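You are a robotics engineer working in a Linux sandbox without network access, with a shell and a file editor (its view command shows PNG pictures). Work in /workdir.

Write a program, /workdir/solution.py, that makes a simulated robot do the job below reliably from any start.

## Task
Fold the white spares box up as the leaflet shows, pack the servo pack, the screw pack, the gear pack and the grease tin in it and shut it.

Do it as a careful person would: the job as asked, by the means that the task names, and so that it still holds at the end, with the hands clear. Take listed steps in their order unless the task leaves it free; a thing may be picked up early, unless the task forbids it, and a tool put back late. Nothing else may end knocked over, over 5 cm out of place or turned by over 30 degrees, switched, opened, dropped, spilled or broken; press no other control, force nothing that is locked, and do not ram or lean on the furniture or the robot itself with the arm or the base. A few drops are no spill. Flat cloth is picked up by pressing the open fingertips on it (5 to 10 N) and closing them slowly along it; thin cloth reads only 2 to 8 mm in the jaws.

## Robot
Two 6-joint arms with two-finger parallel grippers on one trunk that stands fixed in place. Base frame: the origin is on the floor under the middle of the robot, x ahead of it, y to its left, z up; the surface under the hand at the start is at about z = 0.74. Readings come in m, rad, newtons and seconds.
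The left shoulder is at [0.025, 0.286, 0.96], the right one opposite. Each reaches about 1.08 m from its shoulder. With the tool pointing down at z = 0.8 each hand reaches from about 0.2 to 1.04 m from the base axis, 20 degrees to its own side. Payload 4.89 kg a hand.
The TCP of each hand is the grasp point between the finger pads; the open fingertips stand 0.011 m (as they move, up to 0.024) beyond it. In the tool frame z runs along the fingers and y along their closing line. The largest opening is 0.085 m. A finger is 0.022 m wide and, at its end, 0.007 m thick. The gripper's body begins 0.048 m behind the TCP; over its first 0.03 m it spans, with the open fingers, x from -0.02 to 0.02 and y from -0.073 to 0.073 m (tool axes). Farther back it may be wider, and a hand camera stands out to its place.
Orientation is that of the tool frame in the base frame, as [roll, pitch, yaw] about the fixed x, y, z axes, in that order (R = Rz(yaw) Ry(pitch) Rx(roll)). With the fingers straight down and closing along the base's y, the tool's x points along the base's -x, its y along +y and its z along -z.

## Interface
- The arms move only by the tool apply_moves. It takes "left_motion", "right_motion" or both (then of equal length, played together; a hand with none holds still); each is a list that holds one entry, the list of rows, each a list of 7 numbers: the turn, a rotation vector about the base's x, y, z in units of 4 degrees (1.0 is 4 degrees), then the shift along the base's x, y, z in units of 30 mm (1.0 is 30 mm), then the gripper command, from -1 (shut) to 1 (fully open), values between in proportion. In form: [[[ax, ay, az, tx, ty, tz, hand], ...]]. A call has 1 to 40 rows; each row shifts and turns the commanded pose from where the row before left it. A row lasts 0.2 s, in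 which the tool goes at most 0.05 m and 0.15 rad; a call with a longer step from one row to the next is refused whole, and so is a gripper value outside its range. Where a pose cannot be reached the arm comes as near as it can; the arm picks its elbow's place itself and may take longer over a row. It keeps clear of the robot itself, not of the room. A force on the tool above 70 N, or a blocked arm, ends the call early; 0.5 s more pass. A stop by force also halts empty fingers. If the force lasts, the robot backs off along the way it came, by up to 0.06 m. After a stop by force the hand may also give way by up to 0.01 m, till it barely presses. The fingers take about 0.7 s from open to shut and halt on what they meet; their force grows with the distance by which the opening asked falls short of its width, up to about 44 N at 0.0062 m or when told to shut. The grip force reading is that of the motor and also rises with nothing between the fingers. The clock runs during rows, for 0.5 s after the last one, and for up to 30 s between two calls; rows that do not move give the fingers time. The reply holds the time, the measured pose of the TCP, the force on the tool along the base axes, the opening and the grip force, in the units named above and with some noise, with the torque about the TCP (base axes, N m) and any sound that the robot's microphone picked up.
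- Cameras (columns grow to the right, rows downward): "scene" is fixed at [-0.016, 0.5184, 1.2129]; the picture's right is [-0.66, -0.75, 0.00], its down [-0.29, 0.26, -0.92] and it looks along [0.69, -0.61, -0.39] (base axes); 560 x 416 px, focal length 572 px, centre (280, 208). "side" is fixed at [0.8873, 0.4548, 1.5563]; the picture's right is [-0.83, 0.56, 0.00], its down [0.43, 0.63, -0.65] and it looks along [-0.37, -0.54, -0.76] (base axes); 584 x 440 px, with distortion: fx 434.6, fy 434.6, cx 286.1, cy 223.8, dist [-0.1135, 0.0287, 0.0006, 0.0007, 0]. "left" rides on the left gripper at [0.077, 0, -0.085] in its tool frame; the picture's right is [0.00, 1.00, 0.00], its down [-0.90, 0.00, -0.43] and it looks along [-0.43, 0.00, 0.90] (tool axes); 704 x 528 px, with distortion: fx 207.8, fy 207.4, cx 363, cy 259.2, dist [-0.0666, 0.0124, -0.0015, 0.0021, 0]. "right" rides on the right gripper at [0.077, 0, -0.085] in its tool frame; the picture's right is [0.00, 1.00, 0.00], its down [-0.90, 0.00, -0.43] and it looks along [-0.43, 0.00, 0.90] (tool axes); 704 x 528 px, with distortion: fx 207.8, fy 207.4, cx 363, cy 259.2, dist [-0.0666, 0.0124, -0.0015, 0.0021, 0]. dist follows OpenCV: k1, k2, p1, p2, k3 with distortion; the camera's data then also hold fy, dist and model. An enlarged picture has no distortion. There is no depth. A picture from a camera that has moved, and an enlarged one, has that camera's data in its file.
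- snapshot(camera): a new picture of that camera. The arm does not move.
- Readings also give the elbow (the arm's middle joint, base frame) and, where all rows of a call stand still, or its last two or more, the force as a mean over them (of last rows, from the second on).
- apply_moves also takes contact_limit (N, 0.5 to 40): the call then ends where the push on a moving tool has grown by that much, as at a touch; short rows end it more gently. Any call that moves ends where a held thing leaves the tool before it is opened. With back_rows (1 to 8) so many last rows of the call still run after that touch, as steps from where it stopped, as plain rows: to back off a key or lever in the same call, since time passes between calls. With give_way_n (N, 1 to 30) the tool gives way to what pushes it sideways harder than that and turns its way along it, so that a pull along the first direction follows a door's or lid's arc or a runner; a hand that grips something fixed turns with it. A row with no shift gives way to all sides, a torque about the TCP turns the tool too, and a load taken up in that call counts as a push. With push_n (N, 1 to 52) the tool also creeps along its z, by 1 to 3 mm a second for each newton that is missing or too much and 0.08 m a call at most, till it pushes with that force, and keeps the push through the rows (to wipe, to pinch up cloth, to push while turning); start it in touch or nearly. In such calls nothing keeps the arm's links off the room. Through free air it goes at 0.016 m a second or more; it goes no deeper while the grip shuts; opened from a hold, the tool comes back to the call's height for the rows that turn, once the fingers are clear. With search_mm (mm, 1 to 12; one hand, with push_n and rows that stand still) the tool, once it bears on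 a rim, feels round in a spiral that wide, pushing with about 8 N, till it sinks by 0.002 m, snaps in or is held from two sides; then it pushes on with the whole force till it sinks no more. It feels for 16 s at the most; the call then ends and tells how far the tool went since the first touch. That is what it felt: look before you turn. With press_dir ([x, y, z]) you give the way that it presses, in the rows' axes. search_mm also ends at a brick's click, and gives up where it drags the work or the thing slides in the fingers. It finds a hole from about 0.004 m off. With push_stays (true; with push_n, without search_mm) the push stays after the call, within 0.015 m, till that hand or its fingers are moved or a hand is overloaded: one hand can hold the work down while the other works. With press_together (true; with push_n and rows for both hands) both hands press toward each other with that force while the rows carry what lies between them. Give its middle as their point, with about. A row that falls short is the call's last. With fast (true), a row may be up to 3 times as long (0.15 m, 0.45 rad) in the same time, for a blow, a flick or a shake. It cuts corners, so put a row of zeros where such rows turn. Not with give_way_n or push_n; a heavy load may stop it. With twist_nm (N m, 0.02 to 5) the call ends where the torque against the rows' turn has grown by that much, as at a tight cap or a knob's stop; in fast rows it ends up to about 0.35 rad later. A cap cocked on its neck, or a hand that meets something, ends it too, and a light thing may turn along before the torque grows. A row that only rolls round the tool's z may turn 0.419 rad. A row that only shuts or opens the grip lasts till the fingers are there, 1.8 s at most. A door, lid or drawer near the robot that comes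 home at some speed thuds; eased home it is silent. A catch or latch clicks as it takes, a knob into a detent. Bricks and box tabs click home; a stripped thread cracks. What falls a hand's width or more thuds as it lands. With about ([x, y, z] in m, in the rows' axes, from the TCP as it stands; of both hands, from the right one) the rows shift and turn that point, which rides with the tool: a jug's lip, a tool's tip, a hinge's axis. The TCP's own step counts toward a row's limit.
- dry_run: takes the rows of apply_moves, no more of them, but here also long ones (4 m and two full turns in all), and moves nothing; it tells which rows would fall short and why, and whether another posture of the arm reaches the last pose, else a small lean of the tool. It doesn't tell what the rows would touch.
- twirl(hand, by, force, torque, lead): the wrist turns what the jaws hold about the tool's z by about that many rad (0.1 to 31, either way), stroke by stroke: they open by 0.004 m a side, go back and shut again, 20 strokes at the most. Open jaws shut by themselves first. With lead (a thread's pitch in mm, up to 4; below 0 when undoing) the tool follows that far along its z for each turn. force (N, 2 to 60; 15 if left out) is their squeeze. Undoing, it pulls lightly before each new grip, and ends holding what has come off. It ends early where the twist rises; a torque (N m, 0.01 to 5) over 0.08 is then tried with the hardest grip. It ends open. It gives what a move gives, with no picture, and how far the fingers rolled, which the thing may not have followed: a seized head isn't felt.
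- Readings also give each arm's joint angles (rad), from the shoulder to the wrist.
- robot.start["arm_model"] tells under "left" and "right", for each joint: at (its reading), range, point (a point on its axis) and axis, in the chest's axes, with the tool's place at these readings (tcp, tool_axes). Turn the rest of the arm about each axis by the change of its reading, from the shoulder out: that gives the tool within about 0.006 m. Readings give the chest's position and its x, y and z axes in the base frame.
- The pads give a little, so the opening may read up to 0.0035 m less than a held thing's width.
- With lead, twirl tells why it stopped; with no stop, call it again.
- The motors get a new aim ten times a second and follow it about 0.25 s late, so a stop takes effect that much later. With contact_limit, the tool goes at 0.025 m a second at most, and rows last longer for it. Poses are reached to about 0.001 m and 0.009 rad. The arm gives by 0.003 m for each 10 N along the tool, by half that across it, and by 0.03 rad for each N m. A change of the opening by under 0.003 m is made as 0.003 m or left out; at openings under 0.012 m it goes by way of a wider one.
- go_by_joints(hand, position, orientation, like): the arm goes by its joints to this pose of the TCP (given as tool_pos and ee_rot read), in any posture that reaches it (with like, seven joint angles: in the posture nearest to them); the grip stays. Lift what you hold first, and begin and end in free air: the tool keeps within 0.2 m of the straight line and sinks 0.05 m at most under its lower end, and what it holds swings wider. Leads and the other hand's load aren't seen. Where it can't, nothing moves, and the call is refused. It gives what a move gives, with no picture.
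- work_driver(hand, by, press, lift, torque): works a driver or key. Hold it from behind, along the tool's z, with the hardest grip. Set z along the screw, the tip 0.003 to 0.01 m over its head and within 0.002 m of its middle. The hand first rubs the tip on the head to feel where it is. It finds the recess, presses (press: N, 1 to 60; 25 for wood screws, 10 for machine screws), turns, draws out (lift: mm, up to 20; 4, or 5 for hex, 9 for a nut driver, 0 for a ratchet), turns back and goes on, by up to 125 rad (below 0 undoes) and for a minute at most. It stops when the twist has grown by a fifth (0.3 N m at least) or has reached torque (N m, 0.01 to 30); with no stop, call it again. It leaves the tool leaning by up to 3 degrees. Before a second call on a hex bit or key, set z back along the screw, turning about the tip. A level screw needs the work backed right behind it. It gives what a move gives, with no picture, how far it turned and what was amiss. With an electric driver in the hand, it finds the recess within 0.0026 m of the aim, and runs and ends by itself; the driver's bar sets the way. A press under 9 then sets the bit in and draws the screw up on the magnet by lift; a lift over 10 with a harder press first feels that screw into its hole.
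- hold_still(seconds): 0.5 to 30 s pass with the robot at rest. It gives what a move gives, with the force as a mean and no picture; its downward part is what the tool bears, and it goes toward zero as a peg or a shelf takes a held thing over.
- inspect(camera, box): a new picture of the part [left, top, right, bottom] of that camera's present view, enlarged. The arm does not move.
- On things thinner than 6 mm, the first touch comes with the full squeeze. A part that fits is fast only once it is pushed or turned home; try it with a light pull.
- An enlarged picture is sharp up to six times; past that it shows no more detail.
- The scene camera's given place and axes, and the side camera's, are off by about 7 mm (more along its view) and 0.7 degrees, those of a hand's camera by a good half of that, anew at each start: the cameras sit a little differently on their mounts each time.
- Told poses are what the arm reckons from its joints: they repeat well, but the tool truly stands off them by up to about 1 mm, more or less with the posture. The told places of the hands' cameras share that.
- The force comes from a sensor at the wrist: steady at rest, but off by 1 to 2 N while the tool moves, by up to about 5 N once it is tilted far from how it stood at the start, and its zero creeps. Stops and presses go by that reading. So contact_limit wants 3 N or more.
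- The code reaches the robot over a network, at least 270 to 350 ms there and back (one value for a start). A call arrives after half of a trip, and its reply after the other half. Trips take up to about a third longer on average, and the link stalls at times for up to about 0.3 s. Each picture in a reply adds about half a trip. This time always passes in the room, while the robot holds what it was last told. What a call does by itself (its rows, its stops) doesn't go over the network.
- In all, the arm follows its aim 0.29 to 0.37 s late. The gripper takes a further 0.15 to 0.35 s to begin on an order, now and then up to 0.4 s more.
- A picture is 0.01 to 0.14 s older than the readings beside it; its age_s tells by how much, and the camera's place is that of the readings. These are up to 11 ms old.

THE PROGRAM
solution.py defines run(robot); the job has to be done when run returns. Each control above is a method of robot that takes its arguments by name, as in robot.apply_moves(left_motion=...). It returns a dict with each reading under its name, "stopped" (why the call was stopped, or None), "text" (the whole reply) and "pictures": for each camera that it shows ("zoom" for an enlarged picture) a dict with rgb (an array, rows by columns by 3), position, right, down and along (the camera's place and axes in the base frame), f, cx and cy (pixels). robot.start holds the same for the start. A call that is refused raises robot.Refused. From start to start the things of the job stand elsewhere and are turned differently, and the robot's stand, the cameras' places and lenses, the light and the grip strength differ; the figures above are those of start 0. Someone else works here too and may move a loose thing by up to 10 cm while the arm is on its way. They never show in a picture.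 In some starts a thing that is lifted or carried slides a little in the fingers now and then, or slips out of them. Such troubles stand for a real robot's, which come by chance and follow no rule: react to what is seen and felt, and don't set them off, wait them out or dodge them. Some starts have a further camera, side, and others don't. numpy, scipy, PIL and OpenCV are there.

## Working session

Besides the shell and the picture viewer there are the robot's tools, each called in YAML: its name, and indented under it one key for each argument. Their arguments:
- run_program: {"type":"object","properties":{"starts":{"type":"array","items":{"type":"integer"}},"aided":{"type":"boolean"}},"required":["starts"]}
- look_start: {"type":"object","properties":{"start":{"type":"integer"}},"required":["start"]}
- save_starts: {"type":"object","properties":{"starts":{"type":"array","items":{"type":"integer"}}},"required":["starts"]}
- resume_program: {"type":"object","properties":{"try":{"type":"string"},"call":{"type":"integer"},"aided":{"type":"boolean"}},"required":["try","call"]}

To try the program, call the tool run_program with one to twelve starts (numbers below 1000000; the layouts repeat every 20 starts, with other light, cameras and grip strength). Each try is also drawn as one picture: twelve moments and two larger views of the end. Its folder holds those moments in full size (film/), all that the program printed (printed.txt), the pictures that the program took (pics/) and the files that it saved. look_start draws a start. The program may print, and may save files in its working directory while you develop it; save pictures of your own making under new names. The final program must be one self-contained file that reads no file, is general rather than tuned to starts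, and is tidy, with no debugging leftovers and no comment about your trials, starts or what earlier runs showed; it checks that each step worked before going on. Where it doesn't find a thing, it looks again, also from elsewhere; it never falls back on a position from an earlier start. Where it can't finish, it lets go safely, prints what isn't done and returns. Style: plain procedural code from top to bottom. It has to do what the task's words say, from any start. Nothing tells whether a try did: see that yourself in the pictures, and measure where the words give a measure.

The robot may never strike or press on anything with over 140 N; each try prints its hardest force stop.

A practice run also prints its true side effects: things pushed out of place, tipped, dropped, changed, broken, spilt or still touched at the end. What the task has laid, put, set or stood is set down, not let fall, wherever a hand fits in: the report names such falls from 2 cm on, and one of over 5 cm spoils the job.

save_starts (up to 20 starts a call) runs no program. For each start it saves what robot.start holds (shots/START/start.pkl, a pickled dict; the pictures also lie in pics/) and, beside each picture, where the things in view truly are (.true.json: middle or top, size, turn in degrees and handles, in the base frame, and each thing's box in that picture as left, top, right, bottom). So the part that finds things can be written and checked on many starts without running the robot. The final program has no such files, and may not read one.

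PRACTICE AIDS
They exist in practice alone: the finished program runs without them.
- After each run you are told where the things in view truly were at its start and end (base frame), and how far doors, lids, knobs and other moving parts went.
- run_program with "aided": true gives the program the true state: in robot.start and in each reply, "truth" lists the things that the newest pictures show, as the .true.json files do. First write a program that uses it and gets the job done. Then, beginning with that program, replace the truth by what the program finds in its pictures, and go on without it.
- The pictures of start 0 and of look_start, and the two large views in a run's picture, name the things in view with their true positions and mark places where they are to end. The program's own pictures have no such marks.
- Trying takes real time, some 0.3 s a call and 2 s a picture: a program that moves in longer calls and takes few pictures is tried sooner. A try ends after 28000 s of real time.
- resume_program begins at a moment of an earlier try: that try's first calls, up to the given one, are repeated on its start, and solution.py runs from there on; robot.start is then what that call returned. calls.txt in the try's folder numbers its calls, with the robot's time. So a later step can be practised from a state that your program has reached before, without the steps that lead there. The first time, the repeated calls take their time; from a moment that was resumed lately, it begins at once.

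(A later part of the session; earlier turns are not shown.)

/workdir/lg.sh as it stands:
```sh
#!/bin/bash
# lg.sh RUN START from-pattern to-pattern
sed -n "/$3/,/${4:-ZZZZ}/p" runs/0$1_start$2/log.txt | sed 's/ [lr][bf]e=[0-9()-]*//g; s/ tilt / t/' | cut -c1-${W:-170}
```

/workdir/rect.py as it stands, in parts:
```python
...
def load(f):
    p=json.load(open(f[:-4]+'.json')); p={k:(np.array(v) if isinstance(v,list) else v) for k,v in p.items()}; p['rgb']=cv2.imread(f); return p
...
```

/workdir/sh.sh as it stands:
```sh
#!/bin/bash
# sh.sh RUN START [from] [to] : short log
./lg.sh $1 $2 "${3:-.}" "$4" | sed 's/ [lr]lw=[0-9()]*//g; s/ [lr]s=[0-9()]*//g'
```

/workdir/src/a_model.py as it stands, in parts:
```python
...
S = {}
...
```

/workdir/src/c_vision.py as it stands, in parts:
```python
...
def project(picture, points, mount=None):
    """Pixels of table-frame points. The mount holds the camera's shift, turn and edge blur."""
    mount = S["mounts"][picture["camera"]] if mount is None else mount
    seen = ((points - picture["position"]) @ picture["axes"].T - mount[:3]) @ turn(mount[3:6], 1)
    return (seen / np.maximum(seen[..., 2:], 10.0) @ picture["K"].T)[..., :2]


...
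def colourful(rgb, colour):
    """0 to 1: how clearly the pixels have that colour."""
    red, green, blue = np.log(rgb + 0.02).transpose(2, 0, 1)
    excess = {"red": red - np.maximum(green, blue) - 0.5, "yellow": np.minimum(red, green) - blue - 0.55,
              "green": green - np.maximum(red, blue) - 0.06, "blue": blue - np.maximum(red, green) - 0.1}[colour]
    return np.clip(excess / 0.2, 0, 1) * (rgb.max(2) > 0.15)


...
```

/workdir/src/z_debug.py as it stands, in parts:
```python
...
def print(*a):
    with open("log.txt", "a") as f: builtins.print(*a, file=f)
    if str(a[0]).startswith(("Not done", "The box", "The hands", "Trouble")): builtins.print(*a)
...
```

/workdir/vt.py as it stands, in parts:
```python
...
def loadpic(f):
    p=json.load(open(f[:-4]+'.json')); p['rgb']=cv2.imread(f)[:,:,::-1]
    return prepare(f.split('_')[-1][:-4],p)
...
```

run_program:
  starts: [20,21,23,24,27,32,37,56]
  aided: true

```text
start 20: the program ran to its end; ended at 821 s after 291 calls; force stops 0; side effects: none; picture: runs/059_start20/film.png
truly, at the start (base frame, m): white spares box middle [0.602, -0.045, 0.741], turned -77.0 degrees; servo pack middle [0.571, 0.236, 0.75], turned 169.0 degrees; white spares box inside top [0.603, -0.045, 0.743], turned -77.0 degrees; screw pack middle [0.513, -0.336, 0.748], turned -43.0 degrees; gear pack middle [0.662, 0.19, 0.748], turned -58.0 degrees; grease tin middle [0.788, -0.201, 0.748], turned -176.0 degrees; white spares box right side middle [0.627, -0.15, 0.741], turned to -0.0 degrees (shut 90.0, open 0.0); white spares box right back ear middle [0.711, -0.129, 0.741], turned to 0.0 degrees (shut 90.0, open 0.0); white spares box right front ear middle [0.542, -0.17, 0.741], turned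 to -0.0 degrees (shut 90.0, open 0.0); turntable middle [0.67, -0.515, 0.766], turned -90.0 degrees; white spares box right lid wing middle [0.791, -0.098, 0.741], turned to 0.0 degrees (shut 90.0, open 0.0); white spares box left side middle [0.577, 0.059, 0.741], turned to -0.0 degrees (shut 90.0, open 0.0); white spares box left back ear middle [0.661, 0.079, 0.741], turned to 0.0 degrees (shut 90.0, open 0.0); ring bearing middle [0.55, -0.485, 0.745], turned -90.0 degrees; white spares box left front ear middle [0.492, 0.038, 0.741], turned to -0.0 degrees (shut 90.0, open 0.0); white spares box back wall middle [0.687, -0.025, 0.741], turned to -0.0 degrees (shut 90.0, open 0.0)
truly, at the end (base frame, m): white spares box middle [0.521, 0.052, 0.741], turned -90.0 degrees; servo pack middle [0.5, 0.081, 0.753], turned 90.0 degrees; white spares box inside top [0.523, 0.052, 0.743], turned -90.0 degrees; screw pack middle [0.543, 0.081, 0.751], turned -90.0 degrees; gear pack middle [0.498, 0.016, 0.751], turned -90.0 degrees; grease tin middle [0.542, 0.019, 0.751], turned -176.0 degrees; white spares box right back ear middle [0.579, -0.001, 0.767], turned to 89.4 degrees (shut 90.0, open 0.0); white spares box left back ear middle [0.58, 0.105, 0.767], turned to 89.4 degrees (shut 90.0, open 0.0); white spares box right lid wing middle [0.525, -0.026, 0.774], turned to 88.2 degrees (shut 90.0, open 0.0); white spares box left lid wing middle [0.525, 0.13, 0.774], turned to 88.2 degrees (shut 90.0, open 0.0); white spares box right side middle [0.521, -0.03, 0.767], turned to 89.2 degrees (shut 90.0, open 0.0); white spares box left side middle [0.521, 0.134, 0.767], turned to 89.2 degrees (shut 90.0, open 0.0); white spares box lid middle [0.528, 0.052,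 0.793], turned to 92.2 degrees (shut 90.0, open 0.0); white spares box back wall middle [0.584, 0.052, 0.767], turned to 87.5 degrees (shut 90.0, open 0.0); white spares box left front ear middle [0.463, 0.105, 0.767], turned to 89.6 degrees (shut 90.0, open 0.0); white spares box right front ear middle [0.462, 0.0, 0.767], turned to 89.6 degrees (shut 90.0, open 0.0)
truly, parts that move: white spares box right side turns from 90 (shut) to 0 (open) degrees: -0 at the start, -0 to 152 on the way, 89.2 at the end; white spares box right back ear turns from 90 (shut) to 0 (open) degrees: 0 at the start, -43.3 to 152.3 on the way, 89.4 at the end; white spares box right front ear turns from 90 (shut) to 0 (open) degrees: -0 at the start, -42.9 to 151.6 on the way, 89.6 at the end; white spares box right lid wing turns from 90 (shut) to 0 (open) degrees: 0 at the start, 0 to 118.1 on the way, 88.2 at the end; white spares box left side turns from 90 (shut) to 0 (open) degrees: -0 at the start, -0 to 152.4 on the way, 89.2 at the end; white spares box left back ear turns from 90 (shut) to 0 (open) degrees: 0 at the start, -44.7 to 151.3 on the way, 89.4 at the end; white spares box left front ear turns from 90 (shut) to 0 (open) degrees: -0 at the start, -44.3 to 151.8 on the way, 89.6 at the end; white spares box back wall turns from 90 (shut) to 0 (open) degrees: -0 at the start, -1 to 90.5 on the way, 87.5 at the end
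The box is folded, packed and shut.

start 21: the program ran to its end; ended at 76 s after 35 calls; force stops 0; side effects: none; picture: runs/059_start21/film.png
truly, at the start (base frame, m): white spares box middle [0.705, 0.225, 0.741], turned 162.0 degrees; servo pack middle [0.541, 0.298, 0.75], turned -171.0 degrees; white spares box inside top [0.705, 0.224, 0.743], turned 162.0 degrees; screw pack middle [0.453, -0.213, 0.748], turned -62.0 degrees; gear pack middle [0.473, 0.199, 0.748], turned 27.0 degrees; grease tin middle [0.539, -0.135, 0.748], turned -41.0 degrees; white spares box lid flap middle [0.628, -0.009, 0.741], turned to 0.0 degrees (shut 90.0, open 0.0); white spares box right front ear middle [0.631, 0.342, 0.741], turned to -0.0 degrees (shut 90.0, open 0.0); white spares box right side middle [0.604, 0.259, 0.741], turned to -0.0 degrees (shut 90.0, open 0.0); white spares box inner wall middle [0.751, 0.362, 0.741], turned to -0.0 degrees (shut 90.0, open 0.0); white spares box wall top middle [0.742, 0.335, 0.741], turned to -0.0 degrees (shut 90.0, open 0.0); white spares box lid middle [0.652, 0.064, 0.741], turned to -0.0 degrees (shut 90.0, open 0.0); white spares box front wall middle [0.733, 0.308, 0.741], turned to -0.0 degrees (shut 90.0, open 0.0); white spares box left lid wing middle [0.742, 0.032, 0.741], turned to 0.0 degrees (shut 90.0, open 0.0); ring bearing middle [0.55, -0.435, 0.745], turned -90.0 degrees; white spares box right lid wing middle [0.561, 0.092, 0.741], turned to 0.0 degrees (shut 90.0, open 0.0)
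truly, at the end (base frame, m): white spares box middle [0.705, 0.225, 0.741], turned 162.0 degrees; servo pack middle [0.491, 0.299, 0.75], turned 180.0 degrees; white spares box inside top [0.705, 0.224, 0.743], turned 162.0 degrees; screw pack middle [0.453, -0.213, 0.748], turned -62.0 degrees; gear pack middle [0.529, -0.223, 0.748], turned 1.0 degrees; grease tin middle [0.539, -0.135, 0.748], turned -41.0 degrees; ring bearing middle [0.55, -0.435, 0.745], turned -90.0 degrees; white spares box lid flap middle [0.628, -0.009, 0.741], turned to 0.0 degrees (shut 90.0, open 0.0); turntable middle [0.67, -0.465, 0.766], turned -90.0 degrees; base motor middle [0.54, -0.52, 0.755], turned -90.0 degrees; white spares box lid middle [0.652, 0.064, 0.741], turned to -0.0 degrees (shut 90.0, open 0.0); white spares box right lid wing middle [0.561, 0.092, 0.741], turned to 0.0 degrees (shut 90.0, open 0.0); white spares box left lid wing middle [0.742, 0.032, 0.741], turned to 0.0 degrees (shut 90.0, open 0.0); large servo middle [0.725, -0.555, 0.76], turned -90.0 degrees; white spares box back wall middle [0.678, 0.142, 0.741], turned to -0.0 degrees (shut 90.0, open 0.0); white spares box right back ear middle [0.577, 0.176, 0.741], turned to 0.0 degrees (shut 90.0, open 0.0)
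truly, parts that move: white spares box lid flap turns from 90 (shut) to 0 (open) degrees: 0 at the start, 0 to 0 on the way, 0 at the end; white spares box right front ear turns from 90 (shut) to 0 (open) degrees: -0 at the start, -0 to -0 on the way, -0 at the end; white spares box right side turns from 90 (shut) to 0 (open) degrees: -0 at the start, -0 to -0 on the way, -0 at the end; white spares box inner wall turns from 90 (shut) to 0 (open) degrees: -0 at the start, -0 to -0 on the way, -0 at the end; white spares box wall top turns from 90 (shut) to 0 (open) degrees: -0 at the start, -0 to -0 on the way, -0 at the end; white spares box lid turns from 90 (shut) to 0 (open) degrees: -0 at the start, -0 to -0 on the way, -0 at the end; white spares box front wall turns from 90 (shut) to 0 (open) degrees: -0 at the start, -0 to -0 on the way, -0 at the end; white spares box left lid wing turns from 90 (shut) to 0 (open) degrees: 0 at the start, 0 to 0 on the way, 0 at the end
Trouble: a pose is out of reach.
Not done: fold the box, pack the servo pack, pack the screw pack, pack the gear pack, pack the grease tin, shut the lid (a pose is out of reach).

start 23: the program ran to its end; ended at 844 s after 292 calls; force stops 0; side effects: none; picture: runs/059_start23/film.png
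truly, at the start (base frame, m): white spares box middle [0.588, -0.056, 0.741], turned -117.0 degrees; servo pack middle [0.754, 0.147, 0.75], turned -164.0 degrees; white spares box inside top [0.589, -0.057, 0.743], turned -117.0 degrees; screw pack middle [0.535, -0.331, 0.748], turned 112.0 degrees; gear pack middle [0.563, 0.272, 0.748], turned 88.0 degrees; grease tin middle [0.564, -0.265, 0.748], turned 177.0 degrees; white spares box left front ear middle [0.558, 0.079, 0.741], turned to -0.0 degrees (shut 90.0, open 0.0); white spares box right lid wing middle [0.698, -0.219, 0.741], turned to 0.0 degrees (shut 90.0, open 0.0); white spares box right back ear middle [0.617, -0.191, 0.741], turned to 0.0 degrees (shut 90.0, open 0.0); white spares box left side middle [0.636, 0.04, 0.741], turned to -0.0 degrees (shut 90.0, open 0.0); white spares box inner wall middle [0.459, 0.009, 0.741], turned to -0.0 degrees (shut 90.0, open 0.0); white spares box wall top middle [0.484, -0.004, 0.741], turned to -0.0 degrees (shut 90.0, open 0.0); white spares box front wall middle [0.51, -0.017, 0.741], turned to -0.0 degrees (shut 90.0, open 0.0); white spares box right side middle [0.54, -0.152, 0.741], turned to -0.0 degrees (shut 90.0, open 0.0); white spares box lid middle [0.739, -0.133, 0.741], turned to -0.0 degrees (shut 90.0, open 0.0); white spares box back wall middle [0.666, -0.096, 0.741], turned to -0.0 degrees (shut 90.0, open 0.0)
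truly, at the end (base frame, m): white spares box middle [0.527, 0.051, 0.741], turned -91.0 degrees; servo pack middle [0.504, 0.083, 0.753], turned -90.0 degrees; white spares box inside top [0.529, 0.051, 0.743], turned -91.0 degrees; screw pack middle [0.55, 0.08, 0.751], turned 89.0 degrees; gear pack middle [0.505, 0.018, 0.751], turned 89.0 degrees; grease tin middle [0.548, 0.017, 0.751], turned 176.0 degrees; white spares box right back ear middle [0.585, -0.003, 0.767], turned to 89.4 degrees (shut 90.0, open 0.0); white spares box left back ear middle [0.586, 0.104, 0.767], turned to 89.4 degrees (shut 90.0, open 0.0); white spares box right lid wing middle [0.531, -0.027, 0.775], turned to 88.3 degrees (shut 90.0, open 0.0); white spares box left lid wing middle [0.532, 0.128, 0.775], turned to 88.4 degrees (shut 90.0, open 0.0); white spares box right side middle [0.526, -0.031, 0.767], turned to 89.2 degrees (shut 90.0, open 0.0); white spares box left side middle [0.528, 0.133, 0.767], turned to 89.2 degrees (shut 90.0, open 0.0); white spares box lid middle [0.535, 0.051, 0.793], turned to 91.7 degrees (shut 90.0, open 0.0); white spares box back wall middle [0.59, 0.05, 0.767], turned to 87.4 degrees (shut 90.0, open 0.0); white spares box right front ear middle [0.468, -0.001, 0.767], turned to 89.6 degrees (shut 90.0, open 0.0); white spares box left front ear middle [0.469, 0.104, 0.767], turned to 89.6 degrees (shut 90.0, open 0.0)
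truly, parts that move: white spares box left front ear turns from 90 (shut) to 0 (open) degrees: -0 at the start, -39.6 to 152.6 on the way, 89.6 at the end; white spares box right lid wing turns from 90 (shut) to 0 (open) degrees: 0 at the start, 0 to 119.4 on the way, 88.3 at the end; white spares box right back ear turns from 90 (shut) to 0 (open) degrees: 0 at the start, -41.3 to 151.3 on the way, 89.4 at the end; white spares box left side turns from 90 (shut) to 0 (open) degrees: -0 at the start, -0 to 151.2 on the way, 89.2 at the end; white spares box inner wall turns from 90 (shut) to 0 (open) degrees: -0 at the start, -1 to 117.2 on the way, 91.5 at the end; white spares box wall top turns from 90 (shut) to 0 (open) degrees: -0 at the start, -0.5 to 88 on the way, 87.7 at the end; white spares box front wall turns from 90 (shut) to 0 (open) degrees: -0 at the start, -0 to 90.4 on the way, 89.4 at the end; white spares box right side turns from 90 (shut) to 0 (open) degrees: -0 at the start, -0 to 151.5 on the way, 89.2 at the end
The box is folded, packed and shut.

start 24: the program ran to its end; ended at 742 s after 258 calls; force stops 0; side effects: none; picture: runs/059_start24/film.png
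truly, at the start (base frame, m): white spares box middle [0.596, 0.05, 0.741], turned -87.0 degrees; servo pack middle [0.601, 0.328, 0.75], turned -13.0 degrees; white spares box inside top [0.598, 0.05, 0.743], turned -87.0 degrees; screw pack middle [0.611, -0.168, 0.748], turned -135.0 degrees; gear pack middle [0.594, 0.233, 0.748], turned -25.0 degrees; grease tin middle [0.792, -0.189, 0.748], turned -159.0 degrees; white spares box right front ear middle [0.514, -0.06, 0.741], turned to -0.0 degrees (shut 90.0, open 0.0); white spares box right side middle [0.601, -0.057, 0.741], turned to -0.0 degrees (shut 90.0, open 0.0); white spares box left side middle [0.592, 0.157, 0.741], turned to -0.0 degrees (shut 90.0, open 0.0); white spares box left front ear middle [0.504, 0.153, 0.741], turned to -0.0 degrees (shut 90.0, open 0.0); white spares box right back ear middle [0.688, -0.053, 0.741], turned to 0.0 degrees (shut 90.0, open 0.0); white spares box left back ear middle [0.678, 0.161, 0.741], turned to 0.0 degrees (shut 90.0, open 0.0); white spares box front wall middle [0.509, 0.046, 0.741], turned to -0.0 degrees (shut 90.0, open 0.0); white spares box wall top middle [0.48, 0.045, 0.741], turned to -0.0 degrees (shut 90.0, open 0.0); white spares box inner wall middle [0.452, 0.044, 0.741], turned to -0.0 degrees (shut 90.0, open 0.0); ring bearing middle [0.55, -0.385, 0.745], turned -90.0 degrees
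truly, at the end (base frame, m): white spares box middle [0.528, 0.051, 0.741], turned -89.0 degrees; servo pack middle [0.505, 0.081, 0.753], turned -89.0 degrees; white spares box inside top [0.53, 0.051, 0.743], turned -89.0 degrees; screw pack middle [0.553, 0.081, 0.751], turned -89.0 degrees; gear pack middle [0.559, 0.271, 0.748], turned 0.0 degrees; grease tin middle [0.792, -0.189, 0.748], turned -159.0 degrees; white spares box left lid wing middle [0.67, 0.132, 0.818], turned to 89.4 degrees (shut 90.0, open 0.0); white spares box left side middle [0.526, 0.133, 0.767], turned to 89.2 degrees (shut 90.0, open 0.0); white spares box left back ear middle [0.588, 0.106, 0.767], turned to 84.4 degrees (shut 90.0, open 0.0); white spares box left front ear middle [0.468, 0.102, 0.767], turned to 89.6 degrees (shut 90.0, open 0.0); ring bearing middle [0.55, -0.385, 0.745], turned -90.0 degrees; white spares box lid middle [0.679, 0.054, 0.801], turned to -0.1 degrees (shut 90.0, open 0.0); white spares box wall top middle [0.469, 0.05, 0.793], turned to 89.2 degrees (shut 90.0, open 0.0); white spares box lid flap middle [0.73, 0.056, 0.853], turned to 45.6 degrees (shut 90.0, open 0.0); white spares box back wall middle [0.611, 0.053, 0.756], turned to 33.6 degrees (shut 90.0, open 0.0); base motor middle [0.54, -0.47, 0.755], turned -90.0 degrees
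truly, parts that move: white spares box right front ear turns from 90 (shut) to 0 (open) degrees: -0 at the start, -40.6 to 152.3 on the way, 89.6 at the end; white spares box right side turns from 90 (shut) to 0 (open) degrees: -0 at the start, -0 to 151.5 on the way, 89.2 at the end; white spares box left side turns from 90 (shut) to 0 (open) degrees: -0 at the start, -0 to 151.8 on the way, 89.2 at the end; white spares box left front ear turns from 90 (shut) to 0 (open) degrees: -0 at the start, -41.9 to 153.4 on the way, 89.6 at the end; white spares box right back ear turns from 90 (shut) to 0 (open) degrees: 0 at the start, -41 to 150.5 on the way, 84.4 at the end; white spares box left back ear turns from 90 (shut) to 0 (open) degrees: 0 at the start, -42.3 to 153 on the way, 84.4 at the end; white spares box front wall turns from 90 (shut) to 0 (open) degrees: -0 at the start, -0 to 90.5 on the way, 89.4 at the end; white spares box wall top turns from 90 (shut) to 0 (open) degrees: -0 at the start, -0.7 to 89.2 on the way, 89.2 at the end
Not done: pack the gear pack, pack the grease tin, shut the lid (the gear pack could not be picked up).

start 27: the program ran to its end; ended at 883 s after 304 calls; force stops 0; side effects: none; picture: runs/059_start27/film.png
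truly, at the start (base frame, m): white spares box middle [0.566, -0.079, 0.741], turned -111.0 degrees; servo pack middle [0.617, 0.159, 0.75], turned 99.0 degrees; white spares box inside top [0.567, -0.08, 0.743], turned -111.0 degrees; screw pack middle [0.497, -0.27, 0.748], turned 113.0 degrees; gear pack middle [0.517, 0.126, 0.748], turned -24.0 degrees; grease tin middle [0.595, -0.278, 0.748], turned 96.0 degrees; white spares box right lid wing middle [0.691, -0.231, 0.741], turned to 0.0 degrees (shut 90.0, open 0.0); white spares box right back ear middle [0.607, -0.211, 0.741], turned to 0.0 degrees (shut 90.0, open 0.0); white spares box right side middle [0.526, -0.179, 0.741], turned to -0.0 degrees (shut 90.0, open 0.0); white spares box lid middle [0.723, -0.141, 0.741], turned to -0.0 degrees (shut 90.0, open 0.0); white spares box left front ear middle [0.523, 0.052, 0.741], turned to -0.0 degrees (shut 90.0, open 0.0); white spares box left side middle [0.605, 0.02, 0.741], turned to -0.0 degrees (shut 90.0, open 0.0); white spares box back wall middle [0.647, -0.111, 0.741], turned to -0.0 degrees (shut 90.0, open 0.0); white spares box lid flap middle [0.795, -0.169, 0.741], turned to 0.0 degrees (shut 90.0, open 0.0); turntable middle [0.62, -0.515, 0.766], turned -90.0 degrees; white spares box left back ear middle [0.685, -0.011, 0.741], turned to 0.0 degrees (shut 90.0, open 0.0)
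truly, at the end (base frame, m): white spares box middle [0.522, 0.049, 0.741], turned -89.0 degrees; servo pack middle [0.499, 0.081, 0.753], turned 92.0 degrees; white spares box inside top [0.524, 0.049, 0.743], turned -89.0 degrees; screw pack middle [0.544, 0.079, 0.751], turned 91.0 degrees; gear pack middle [0.501, 0.017, 0.751], turned -90.0 degrees; grease tin middle [0.545, 0.017, 0.751], turned 98.0 degrees; white spares box left back ear middle [0.58, 0.103, 0.767], turned to 89.4 degrees (shut 90.0, open 0.0); white spares box right back ear middle [0.582, -0.003, 0.767], turned to 89.4 degrees (shut 90.0, open 0.0); white spares box right lid wing middle [0.528, -0.028, 0.774], turned to 88.2 degrees (shut 90.0, open 0.0); white spares box left lid wing middle [0.525, 0.126, 0.774], turned to 88.9 degrees (shut 90.0, open 0.0); white spares box right side middle [0.524, -0.033, 0.767], turned to 89.3 degrees (shut 90.0, open 0.0); white spares box left side middle [0.521, 0.131, 0.767], turned to 89.3 degrees (shut 90.0, open 0.0); white spares box lid middle [0.529, 0.049, 0.793], turned to 92.2 degrees (shut 90.0, open 0.0); white spares box back wall middle [0.585, 0.05, 0.767], turned to 87.5 degrees (shut 90.0, open 0.0); white spares box right front ear middle [0.465, -0.005, 0.767], turned to 89.6 degrees (shut 90.0, open 0.0); white spares box left front ear middle [0.463, 0.1, 0.767], turned to 89.6 degrees (shut 90.0, open 0.0)
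truly, parts that move: white spares box right lid wing turns from 90 (shut) to 0 (open) degrees: 0 at the start, 0 to 117.4 on the way, 88.2 at the end; white spares box right back ear turns from 90 (shut) to 0 (open) degrees: 0 at the start, -50.3 to 153.3 on the way, 89.4 at the end; white spares box right side turns from 90 (shut) to 0 (open) degrees: -0 at the start, -0 to 154 on the way, 89.3 at the end; white spares box lid turns from 90 (shut) to 0 (open) degrees: -0 at the start, -0.1 to 92.2 on the way, 92.2 at the end; white spares box left front ear turns from 90 (shut) to 0 (open) degrees: -0 at the start, -51.6 to 153.4 on the way, 89.6 at the end; white spares box left side turns from 90 (shut) to 0 (open) degrees: -0 at the start, -0 to 154.4 on the way, 89.3 at the end; white spares box back wall turns from 90 (shut) to 0 (open) degrees: -0 at the start, -0.8 to 90.5 on the way, 87.5 at the end; white spares box lid flap turns from 90 (shut) to 0 (open) degrees: 0 at the start, 0 to 106.1 on the way, 87.4 at the end
The box is folded, packed and shut.

start 32: the program ran to its end; ended at 862 s after 319 calls; force stops 0; side effects: none; picture: runs/059_start32/film.png
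truly, at the start (base frame, m): white spares box middle [0.565, -0.032, 0.741], turned -62.0 degrees; servo pack middle [0.353, 0.095, 0.75], turned 30.0 degrees; white spares box inside top [0.567, -0.031, 0.743], turned -62.0 degrees; screw pack middle [0.938, -0.072, 0.748], turned 132.0 degrees; gear pack middle [0.604, 0.177, 0.748], turned -83.0 degrees; grease tin middle [0.677, -0.278, 0.748], turned 51.0 degrees; white spares box left back ear middle [0.593, 0.103, 0.741], turned to 0.0 degrees (shut 90.0, open 0.0); white spares box right front ear middle [0.537, -0.167, 0.741], turned to -0.0 degrees (shut 90.0, open 0.0); white spares box left lid wing middle [0.673, 0.133, 0.741], turned to 0.0 degrees (shut 90.0, open 0.0); white spares box right side middle [0.615, -0.127, 0.741], turned to -0.0 degrees (shut 90.0, open 0.0); white spares box left side middle [0.516, 0.063, 0.741], turned to -0.0 degrees (shut 90.0, open 0.0); box leaflet middle [0.858, 0.23, 0.883], turned -46.0 degrees; white spares box right back ear middle [0.692, -0.086, 0.741], turned to 0.0 degrees (shut 90.0, open 0.0); white spares box back wall middle [0.643, 0.009, 0.741], turned to -0.0 degrees (shut 90.0, open 0.0); white spares box lid middle [0.715, 0.047, 0.741], turned to -0.0 degrees (shut 90.0, open 0.0); white spares box left front ear middle [0.438, 0.022, 0.741], turned to -0.0 degrees (shut 90.0, open 0.0)
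truly, at the end (base frame, m): white spares box middle [0.524, 0.053, 0.741], turned -90.0 degrees; servo pack middle [0.5, 0.084, 0.753], turned -90.0 degrees; white spares box inside top [0.526, 0.053, 0.743], turned -90.0 degrees; screw pack middle [0.546, 0.084, 0.751], turned 90.0 degrees; grease tin middle [0.544, 0.021, 0.751], turned 52.0 degrees; white spares box right back ear middle [0.583, 0.0, 0.767], turned to 89.5 degrees (shut 90.0, open 0.0); white spares box left back ear middle [0.583, 0.106, 0.767], turned to 89.5 degrees (shut 90.0, open 0.0); white spares box right lid wing middle [0.528, -0.025, 0.774], turned to 88.5 degrees (shut 90.0, open 0.0); white spares box left lid wing middle [0.528, 0.13, 0.774], turned to 88.3 degrees (shut 90.0, open 0.0); white spares box right side middle [0.524, -0.029, 0.767], turned to 89.2 degrees (shut 90.0, open 0.0); white spares box left side middle [0.524, 0.135, 0.767], turned to 89.2 degrees (shut 90.0, open 0.0); white spares box lid middle [0.531, 0.053, 0.793], turned to 92.3 degrees (shut 90.0, open 0.0); white spares box back wall middle [0.587, 0.053, 0.767], turned to 87.5 degrees (shut 90.0, open 0.0); white spares box right front ear middle [0.466, 0.0, 0.767], turned to 89.6 degrees (shut 90.0, open 0.0); white spares box left front ear middle [0.466, 0.105, 0.767], turned to 89.6 degrees (shut 90.0, open 0.0); white spares box wall top middle [0.466, 0.053, 0.793], turned to 87.5 degrees (shut 90.0, open 0.0)
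truly, parts that move: white spares box left back ear turns from 90 (shut) to 0 (open) degrees: 0 at the start, -48.6 to 153.5 on the way, 89.5 at the end; white spares box right front ear turns from 90 (shut) to 0 (open) degrees: -0 at the start, -40.4 to 150.3 on the way, 89.6 at the end; white spares box left lid wing turns from 90 (shut) to 0 (open) degrees: 0 at the start, 0 to 117.9 on the way, 88.3 at the end; white spares box right side turns from 90 (shut) to 0 (open) degrees: -0 at the start, -0 to 151.4 on the way, 89.2 at the end; white spares box left side turns from 90 (shut) to 0 (open) degrees: -0 at the start, -0 to 153.5 on the way, 89.2 at the end; white spares box right back ear turns from 90 (shut) to 0 (open) degrees: 0 at the start, -40.8 to 151.1 on the way, 89.5 at the end; white spares box back wall turns from 90 (shut) to 0 (open) degrees: -0 at the start, -1 to 90.5 on the way, 87.5 at the end; white spares box lid turns from 90 (shut) to 0 (open) degrees: -0 at the start, -0.1 to 92.3 on the way, 92.3 at the end
The box is folded, packed and shut.

start 37: the program ran to its end; ended at 923 s after 336 calls; force stops 0; side effects: none; picture: runs/059_start37/film.png
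truly, at the start (base frame, m): white spares box middle [0.547, 0.05, 0.741], turned 108.0 degrees; servo pack middle [0.505, 0.248, 0.75], turned 60.0 degrees; white spares box inside top [0.545, 0.049, 0.743], turned 108.0 degrees; screw pack middle [0.651, -0.144, 0.748], turned -128.0 degrees; gear pack middle [0.578, 0.292, 0.748], turned 38.0 degrees; grease tin middle [0.576, -0.151, 0.748], turned -173.0 degrees; white spares box left back ear middle [0.498, -0.079, 0.741], turned to 0.0 degrees (shut 90.0, open 0.0); white spares box right front ear middle [0.596, 0.179, 0.741], turned to -0.0 degrees (shut 90.0, open 0.0); white spares box left lid wing middle [0.414, -0.096, 0.741], turned to 0.0 degrees (shut 90.0, open 0.0); white spares box left side middle [0.581, -0.052, 0.741], turned to -0.0 degrees (shut 90.0, open 0.0); white spares box right side middle [0.513, 0.151, 0.741], turned to -0.0 degrees (shut 90.0, open 0.0); ring bearing middle [0.5, -0.435, 0.745], turned -90.0 degrees; white spares box left front ear middle [0.664, -0.024, 0.741], turned to -0.0 degrees (shut 90.0, open 0.0); white spares box back wall middle [0.464, 0.022, 0.741], turned to -0.0 degrees (shut 90.0, open 0.0); white spares box right back ear middle [0.431, 0.124, 0.741], turned to 0.0 degrees (shut 90.0, open 0.0); white spares box lid middle [0.386, -0.004, 0.741], turned to -0.0 degrees (shut 90.0, open 0.0)
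truly, at the end (base frame, m): white spares box middle [0.522, 0.046, 0.741], turned -89.0 degrees; servo pack middle [0.498, 0.077, 0.753], turned 92.0 degrees; white spares box inside top [0.524, 0.046, 0.743], turned -89.0 degrees; screw pack middle [0.547, 0.075, 0.751], turned -88.0 degrees; gear pack middle [0.503, 0.011, 0.751], turned -89.0 degrees; grease tin middle [0.545, 0.012, 0.751], turned -168.0 degrees; white spares box left back ear middle [0.58, 0.1, 0.767], turned to 89.5 degrees (shut 90.0, open 0.0); white spares box right back ear middle [0.582, -0.007, 0.767], turned to 89.5 degrees (shut 90.0, open 0.0); white spares box right lid wing middle [0.528, -0.032, 0.774], turned to 88.2 degrees (shut 90.0, open 0.0); white spares box left lid wing middle [0.525, 0.123, 0.774], turned to 88.3 degrees (shut 90.0, open 0.0); white spares box right side middle [0.524, -0.036, 0.767], turned to 89.2 degrees (shut 90.0, open 0.0); white spares box left side middle [0.521, 0.127, 0.767], turned to 89.2 degrees (shut 90.0, open 0.0); white spares box lid middle [0.529, 0.046, 0.793], turned to 92.2 degrees (shut 90.0, open 0.0); white spares box back wall middle [0.585, 0.047, 0.767], turned to 87.5 degrees (shut 90.0, open 0.0); white spares box right front ear middle [0.465, -0.008, 0.767], turned to 89.6 degrees (shut 90.0, open 0.0); white spares box left front ear middle [0.463, 0.097, 0.767], turned to 89.6 degrees (shut 90.0, open 0.0)
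truly, parts that move: white spares box left back ear turns from 90 (shut) to 0 (open) degrees: 0 at the start, -38.8 to 152 on the way, 89.5 at the end; white spares box right front ear turns from 90 (shut) to 0 (open) degrees: -0 at the start, -43.3 to 154.1 on the way, 89.6 at the end; white spares box left lid wing turns from 90 (shut) to 0 (open) degrees: 0 at the start, 0 to 120 on the way, 88.3 at the end; white spares box left side turns from 90 (shut) to 0 (open) degrees: -0 at the start, -0 to 150.9 on the way, 89.2 at the end; white spares box right side turns from 90 (shut) to 0 (open) degrees: -0 at the start, -0 to 152.1 on the way, 89.2 at the end; white spares box left front ear turns from 90 (shut) to 0 (open) degrees: -0 at the start, -38.4 to 150.6 on the way, 89.6 at the end; white spares box back wall turns from 90 (shut) to 0 (open) degrees: -0 at the start, -1.1 to 90.5 on the way, 87.5 at the end; white spares box right back ear turns from 90 (shut) to 0 (open) degrees: 0 at the start, -43.7 to 153 on the way, 89.5 at the end
The box is folded, packed and shut.

start 56: the program ran to its end; ended at 826 s after 292 calls; force stops 0; side effects: none; picture: runs/059_start56/film.png
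truly, at the start (base frame, m): white spares box middle [0.573, 0.023, 0.741], turned -58.0 degrees; servo pack middle [0.714, 0.28, 0.75], turned 173.0 degrees; white spares box inside top [0.575, 0.024, 0.743], turned -58.0 degrees; screw pack middle [0.686, -0.258, 0.748], turned -156.0 degrees; gear pack middle [0.507, 0.199, 0.748], turned -90.0 degrees; grease tin middle [0.662, -0.158, 0.748], turned -166.0 degrees; white spares box left lid wing middle [0.67, 0.194, 0.741], turned to 0.0 degrees (shut 90.0, open 0.0); white spares box left back ear middle [0.591, 0.159, 0.741], turned to 0.0 degrees (shut 90.0, open 0.0); white spares box right front ear middle [0.555, -0.114, 0.741], turned to -0.0 degrees (shut 90.0, open 0.0); white spares box left side middle [0.517, 0.114, 0.741], turned to -0.0 degrees (shut 90.0, open 0.0); ring bearing middle [0.55, -0.385, 0.745], turned -90.0 degrees; white spares box inner wall middle [0.45, -0.053, 0.741], turned to -0.0 degrees (shut 90.0, open 0.0); white spares box lid middle [0.717, 0.111, 0.741], turned to -0.0 degrees (shut 90.0, open 0.0); white spares box back wall middle [0.648, 0.068, 0.741], turned to -0.0 degrees (shut 90.0, open 0.0); white spares box wall top middle [0.474, -0.038, 0.741], turned to -0.0 degrees (shut 90.0, open 0.0); white spares box right side middle [0.629, -0.069, 0.741], turned to -0.0 degrees (shut 90.0, open 0.0)
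truly, at the end (base frame, m): white spares box middle [0.524, 0.054, 0.741], turned -90.0 degrees; servo pack middle [0.5, 0.086, 0.753], turned 91.0 degrees; white spares box inside top [0.525, 0.054, 0.743], turned -90.0 degrees; screw pack middle [0.548, 0.084, 0.751], turned -90.0 degrees; gear pack middle [0.5, 0.02, 0.751], turned -90.0 degrees; grease tin middle [0.545, 0.022, 0.751], turned -166.0 degrees; white spares box right back ear middle [0.582, 0.001, 0.767], turned to 89.4 degrees (shut 90.0, open 0.0); white spares box left back ear middle [0.582, 0.108, 0.767], turned to 89.4 degrees (shut 90.0, open 0.0); white spares box right lid wing middle [0.528, -0.023, 0.774], turned to 89.2 degrees (shut 90.0, open 0.0); white spares box left lid wing middle [0.528, 0.132, 0.774], turned to 88.3 degrees (shut 90.0, open 0.0); white spares box right side middle [0.524, -0.028, 0.767], turned to 89.3 degrees (shut 90.0, open 0.0); white spares box left side middle [0.524, 0.136, 0.767], turned to 89.2 degrees (shut 90.0, open 0.0); white spares box lid middle [0.531, 0.054, 0.793], turned to 92.3 degrees (shut 90.0, open 0.0); white spares box back wall middle [0.586, 0.054, 0.767], turned to 87.5 degrees (shut 90.0, open 0.0); white spares box right front ear middle [0.465, 0.002, 0.767], turned to 89.6 degrees (shut 90.0, open 0.0); white spares box left front ear middle [0.465, 0.107, 0.767], turned to 89.6 degrees (shut 90.0, open 0.0)
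truly, parts that move: white spares box left lid wing turns from 90 (shut) to 0 (open) degrees: 0 at the start, 0 to 118.5 on the way, 88.3 at the end; white spares box left back ear turns from 90 (shut) to 0 (open) degrees: 0 at the start, -48.5 to 152.5 on the way, 89.4 at the end; white spares box right front ear turns from 90 (shut) to 0 (open) degrees: -0 at the start, -45.2 to 152.6 on the way, 89.6 at the end; white spares box left side turns from 90 (shut) to 0 (open) degrees: -0 at the start, -0 to 153.4 on the way, 89.2 at the end; white spares box inner wall turns from 90 (shut) to 0 (open) degrees: -0 at the start, -0.6 to 109.3 on the way, 89.8 at the end; white spares box lid turns from 90 (shut) to 0 (open) degrees: -0 at the start, -0.1 to 92.3 on the way, 92.3 at the end; white spares box back wall turns from 90 (shut) to 0 (open) degrees: -0 at the start, -0.7 to 90.5 on the way, 87.5 at the end; white spares box wall top turns from 90 (shut) to 0 (open) degrees: -0 at the start, -0.2 to 89.6 on the way, 89.4 at the end
The box is folded, packed and shut.
```

```bash
cd /workdir; cut -c1-260 runs/059_start21/log.txt | tail -14; echo; ./sh.sh 59 24 "stage 14" | cut -c1-200; grep -h "cover:" runs/059*/log.txt | cut -c1-110; grep -h -A6 "stage 12" runs/059*/log.txt | grep look | cut -c1-140
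```

```text
#13 look [705.7 226.  161.7] 0.84  err [0.1 0.7 0. ] 
#16  thing servo pack [541. 298.   8.] 0.80 err [0. 0. 1.] ('left', 180, 0) 22
  gripped 36.1
  carried servo pack [490. 300.   0.] True 36.1
#23  thing servo pack [491. 300. 178.] 0.80 err [ 0. -1.  2.]
#25  thing gear pack [473. 199.  26.] 0.86 err [0. 0. 1.] ('left', 180, 0) 22
  gripped 31.9
  >> #29 left hand out of reach, approached as far as the arm can: row 23 (row 23: the arm would meet the other arm; short by 0.006 m and 0.0 rad)
Trouble: a pose is out of reach.
  ## #30 stopped in row 7 (left hand): the force on the tool changed by as much as was asked; the commanded pose now lies on the row's line, as far along as the tool got gaps 31.9 0.0 [-0.3 -0.9  1.1]
  >> #32 left hand out of reach, approached as far as the arm can: row 1 (row 1: the arm would meet the other arm; short by 0.006 m and 0.0 rad)
  >> #33 left hand out of reach, approached as far as the arm can: row 1 (row 1: the arm would meet the other arm; short by 0.034 m and 0.0 rad)
Not done: fold the box, pack the servo pack, pack the screw pack, pack the gear pack, pack the grease tin, shut the lid (a pose is out of reach).
  >> #35 left hand out of reach, approached as far as the arm can: row 1 (row 1: the arm would meet the other arm; short by 0.012 m and 0.0 rad)

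== stage 14 pack screw pack call 230 t 671.1
#233  thing screw pack [ 611. -167.   46.] 0.76 err [ 0. -1. -1.] ('right', 90, 0) 22
  gripped 46.5
  carried screw pack [ 550.7   82.1 -268.7] True 45.9
#240  thing screw pack [551.7  82.1  92. ] 0.39 err [ 1.3 -1.1 -1. ]
#243 look [527.4  51.4 -88.7] 0.68  err [0.1 0.7 0. ] fw=91(89) wt=83(89) iw=97(90) bw=33(34) lid=-0(-0) flap=47(46)
== stage 15 pack gear pack call 243 t 700.5
#246  thing gear pack [567. 267.  96.] 0.30 err [-8.  4. 84.] ('left', 90, 0) 22
#248  thing gear pack [559. 271.   0.] 0.85 err [0. 0. 0.] ('left', -90, 0) 22
#250  thing gear pack [567. 268.  96.] 0.30 err [-8.  3. 84.] ('left', 90, 0) 22
#252  thing gear pack [559. 271.   0.] 0.85 err [0. 0. 0.] ('left', -90, 0) 22
#254  thing gear pack [567. 268.  96.] 0.30 err [-8.  3. 84.] ('left', 90, 0) 22
#256  thing gear pack [559. 271.   0.] 0.85 err [0. 0. 0.] ('left', -90, 0) 22
Not done: pack the gear pack, pack the grease tin, shut the lid (the gear pack could not be picked up).
  cover: search 62.0 fit 0.58 [-1.7 -0.9 -0.4] 60.56251797315511 42.24454171381124 {'flap': 47.1, 'wt': 90.0, 
  cover: search 62.0 fit 0.59 [ 0.   0.1 -0.3] 61.29691967916751 40.815531565615444 {'flap': 46.1, 'wt': 87.8,
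  cover: search 62.0 fit 0.58 [ 0.4 -0.   0.1] 60.25130487019767 37.54018275425821 {'flap': 45.6, 'wt': 90.2, 
  cover: search 62.0 fit 0.53 [-3.5  0.7 -0. ] 58.21318383140225 41.33022361467688 {'flap': 47.3, 'wt': 87.5, 
  cover: search 62.0 fit 0.56 [-1.8 -0.9 -0.2] 60.33394189477508 43.58229304330942 {'flap': 46.8, 'wt': 87.6, 
  cover: search 62.0 fit 0.52 [-2.5  1.  -0.1] 60.18252010505215 39.39305247548567 {'flap': 46.9, 'wt': 89.5, 
#216 look [521.8  51.7 -89.9] 0.68  err [-0.4  1.7  0.1] fw=91(89) wt=83(90) iw=97(89) bw=32(33) lid=8(8) flap=48(47) ls=95(89) llw=93(90) l
#217 look [526.7  50.4 -90.5] 0.64  err [-0.3  0.8  0. ] fw=91(89) wt=83(88) iw=97(91) bw=32(32) lid=8(8) flap=48(46) ls=94(89) llw=94(90) l
#217 look [527.3  51.6 -88.7] 0.68  err [0.3 0.8 0. ] fw=91(89) wt=83(89) iw=97(90) bw=33(34) lid=-0(-0) flap=47(46) ls=94(89) llw=93(89) lf
#229 look [523.6  49.  -89.5] 0.57  err [ 0.2 -0.2  0.5] fw=90(89) wt=83(90) iw=97(89) bw=34(34) lid=7(7) flap=47(46) ls=95(89) llw=94(90) l
#233 look [525.8  53.3 -89.8] 0.60  err [0.6 1.8 0.1] fw=92(89) wt=83(88) iw=97(92) bw=33(34) lid=5(4) flap=46(47) ls=95(89) llw=94(89) lfe=
#261 look [522.8  44.9 -89. ] 0.69  err [-0.9  1.7 -0. ] fw=91(89) wt=83(88) iw=97(91) bw=31(33) lid=8(6) flap=49(47) ls=94(89) llw=93(90) l
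#217 look [525.4  54.3 -90.1] 0.63  err [-0.5  1.  -0.1] fw=90(89) wt=83(90) iw=97(90) bw=33(34) lid=7(6) flap=49(47) ls=95(89) llw=93(90) l
```

```bash
cd /workdir; ls runs/059_start24/pics | grep png | tail -8; python - <<'E'
exec(open('vt.py').read())
fs=sorted(glob.glob('runs/059_start24/pics/*_left.png'))[-2:]
k,st,_=pickle.load(open(glob.glob('runs/059_start24/state_15*')[0],'rb')); S.update(st)
ims=[]
for f in fs:
    p=loadpic(f); c=project(p,np.array([559,271,17.])).astype(int)
    crop=lambda im: cv2.resize(im[c[1]-70:c[1]+70,c[0]-90:c[0]+90],None,fx=2.2,fy=2.2)
    ims+=[crop(np.clip(p['rgb']*220,0,255).astype(np.uint8)[:,:,::-1]), crop(np.dstack([(colourful(p['rgb'],'green')*255).astype(np.uint8)]*3))]
    print(np.log(p['rgb'][c[1]-12,c[0]]+.02), np.log(p['rgb'][c[1]+12,c[0]]+.02))
cv2.imwrite('m.png',np.hstack(ims))
E
```

```text
286_left.png
287_right.png
290_left.png
293_left.png
295_left.png
297_left.png
299_left.png
301_left.png
[0.1  0.22 0.2 ] [0.15 0.26 0.25]
[-0.05  0.12  0.03] [-0.59 -0.29 -0.51]
```

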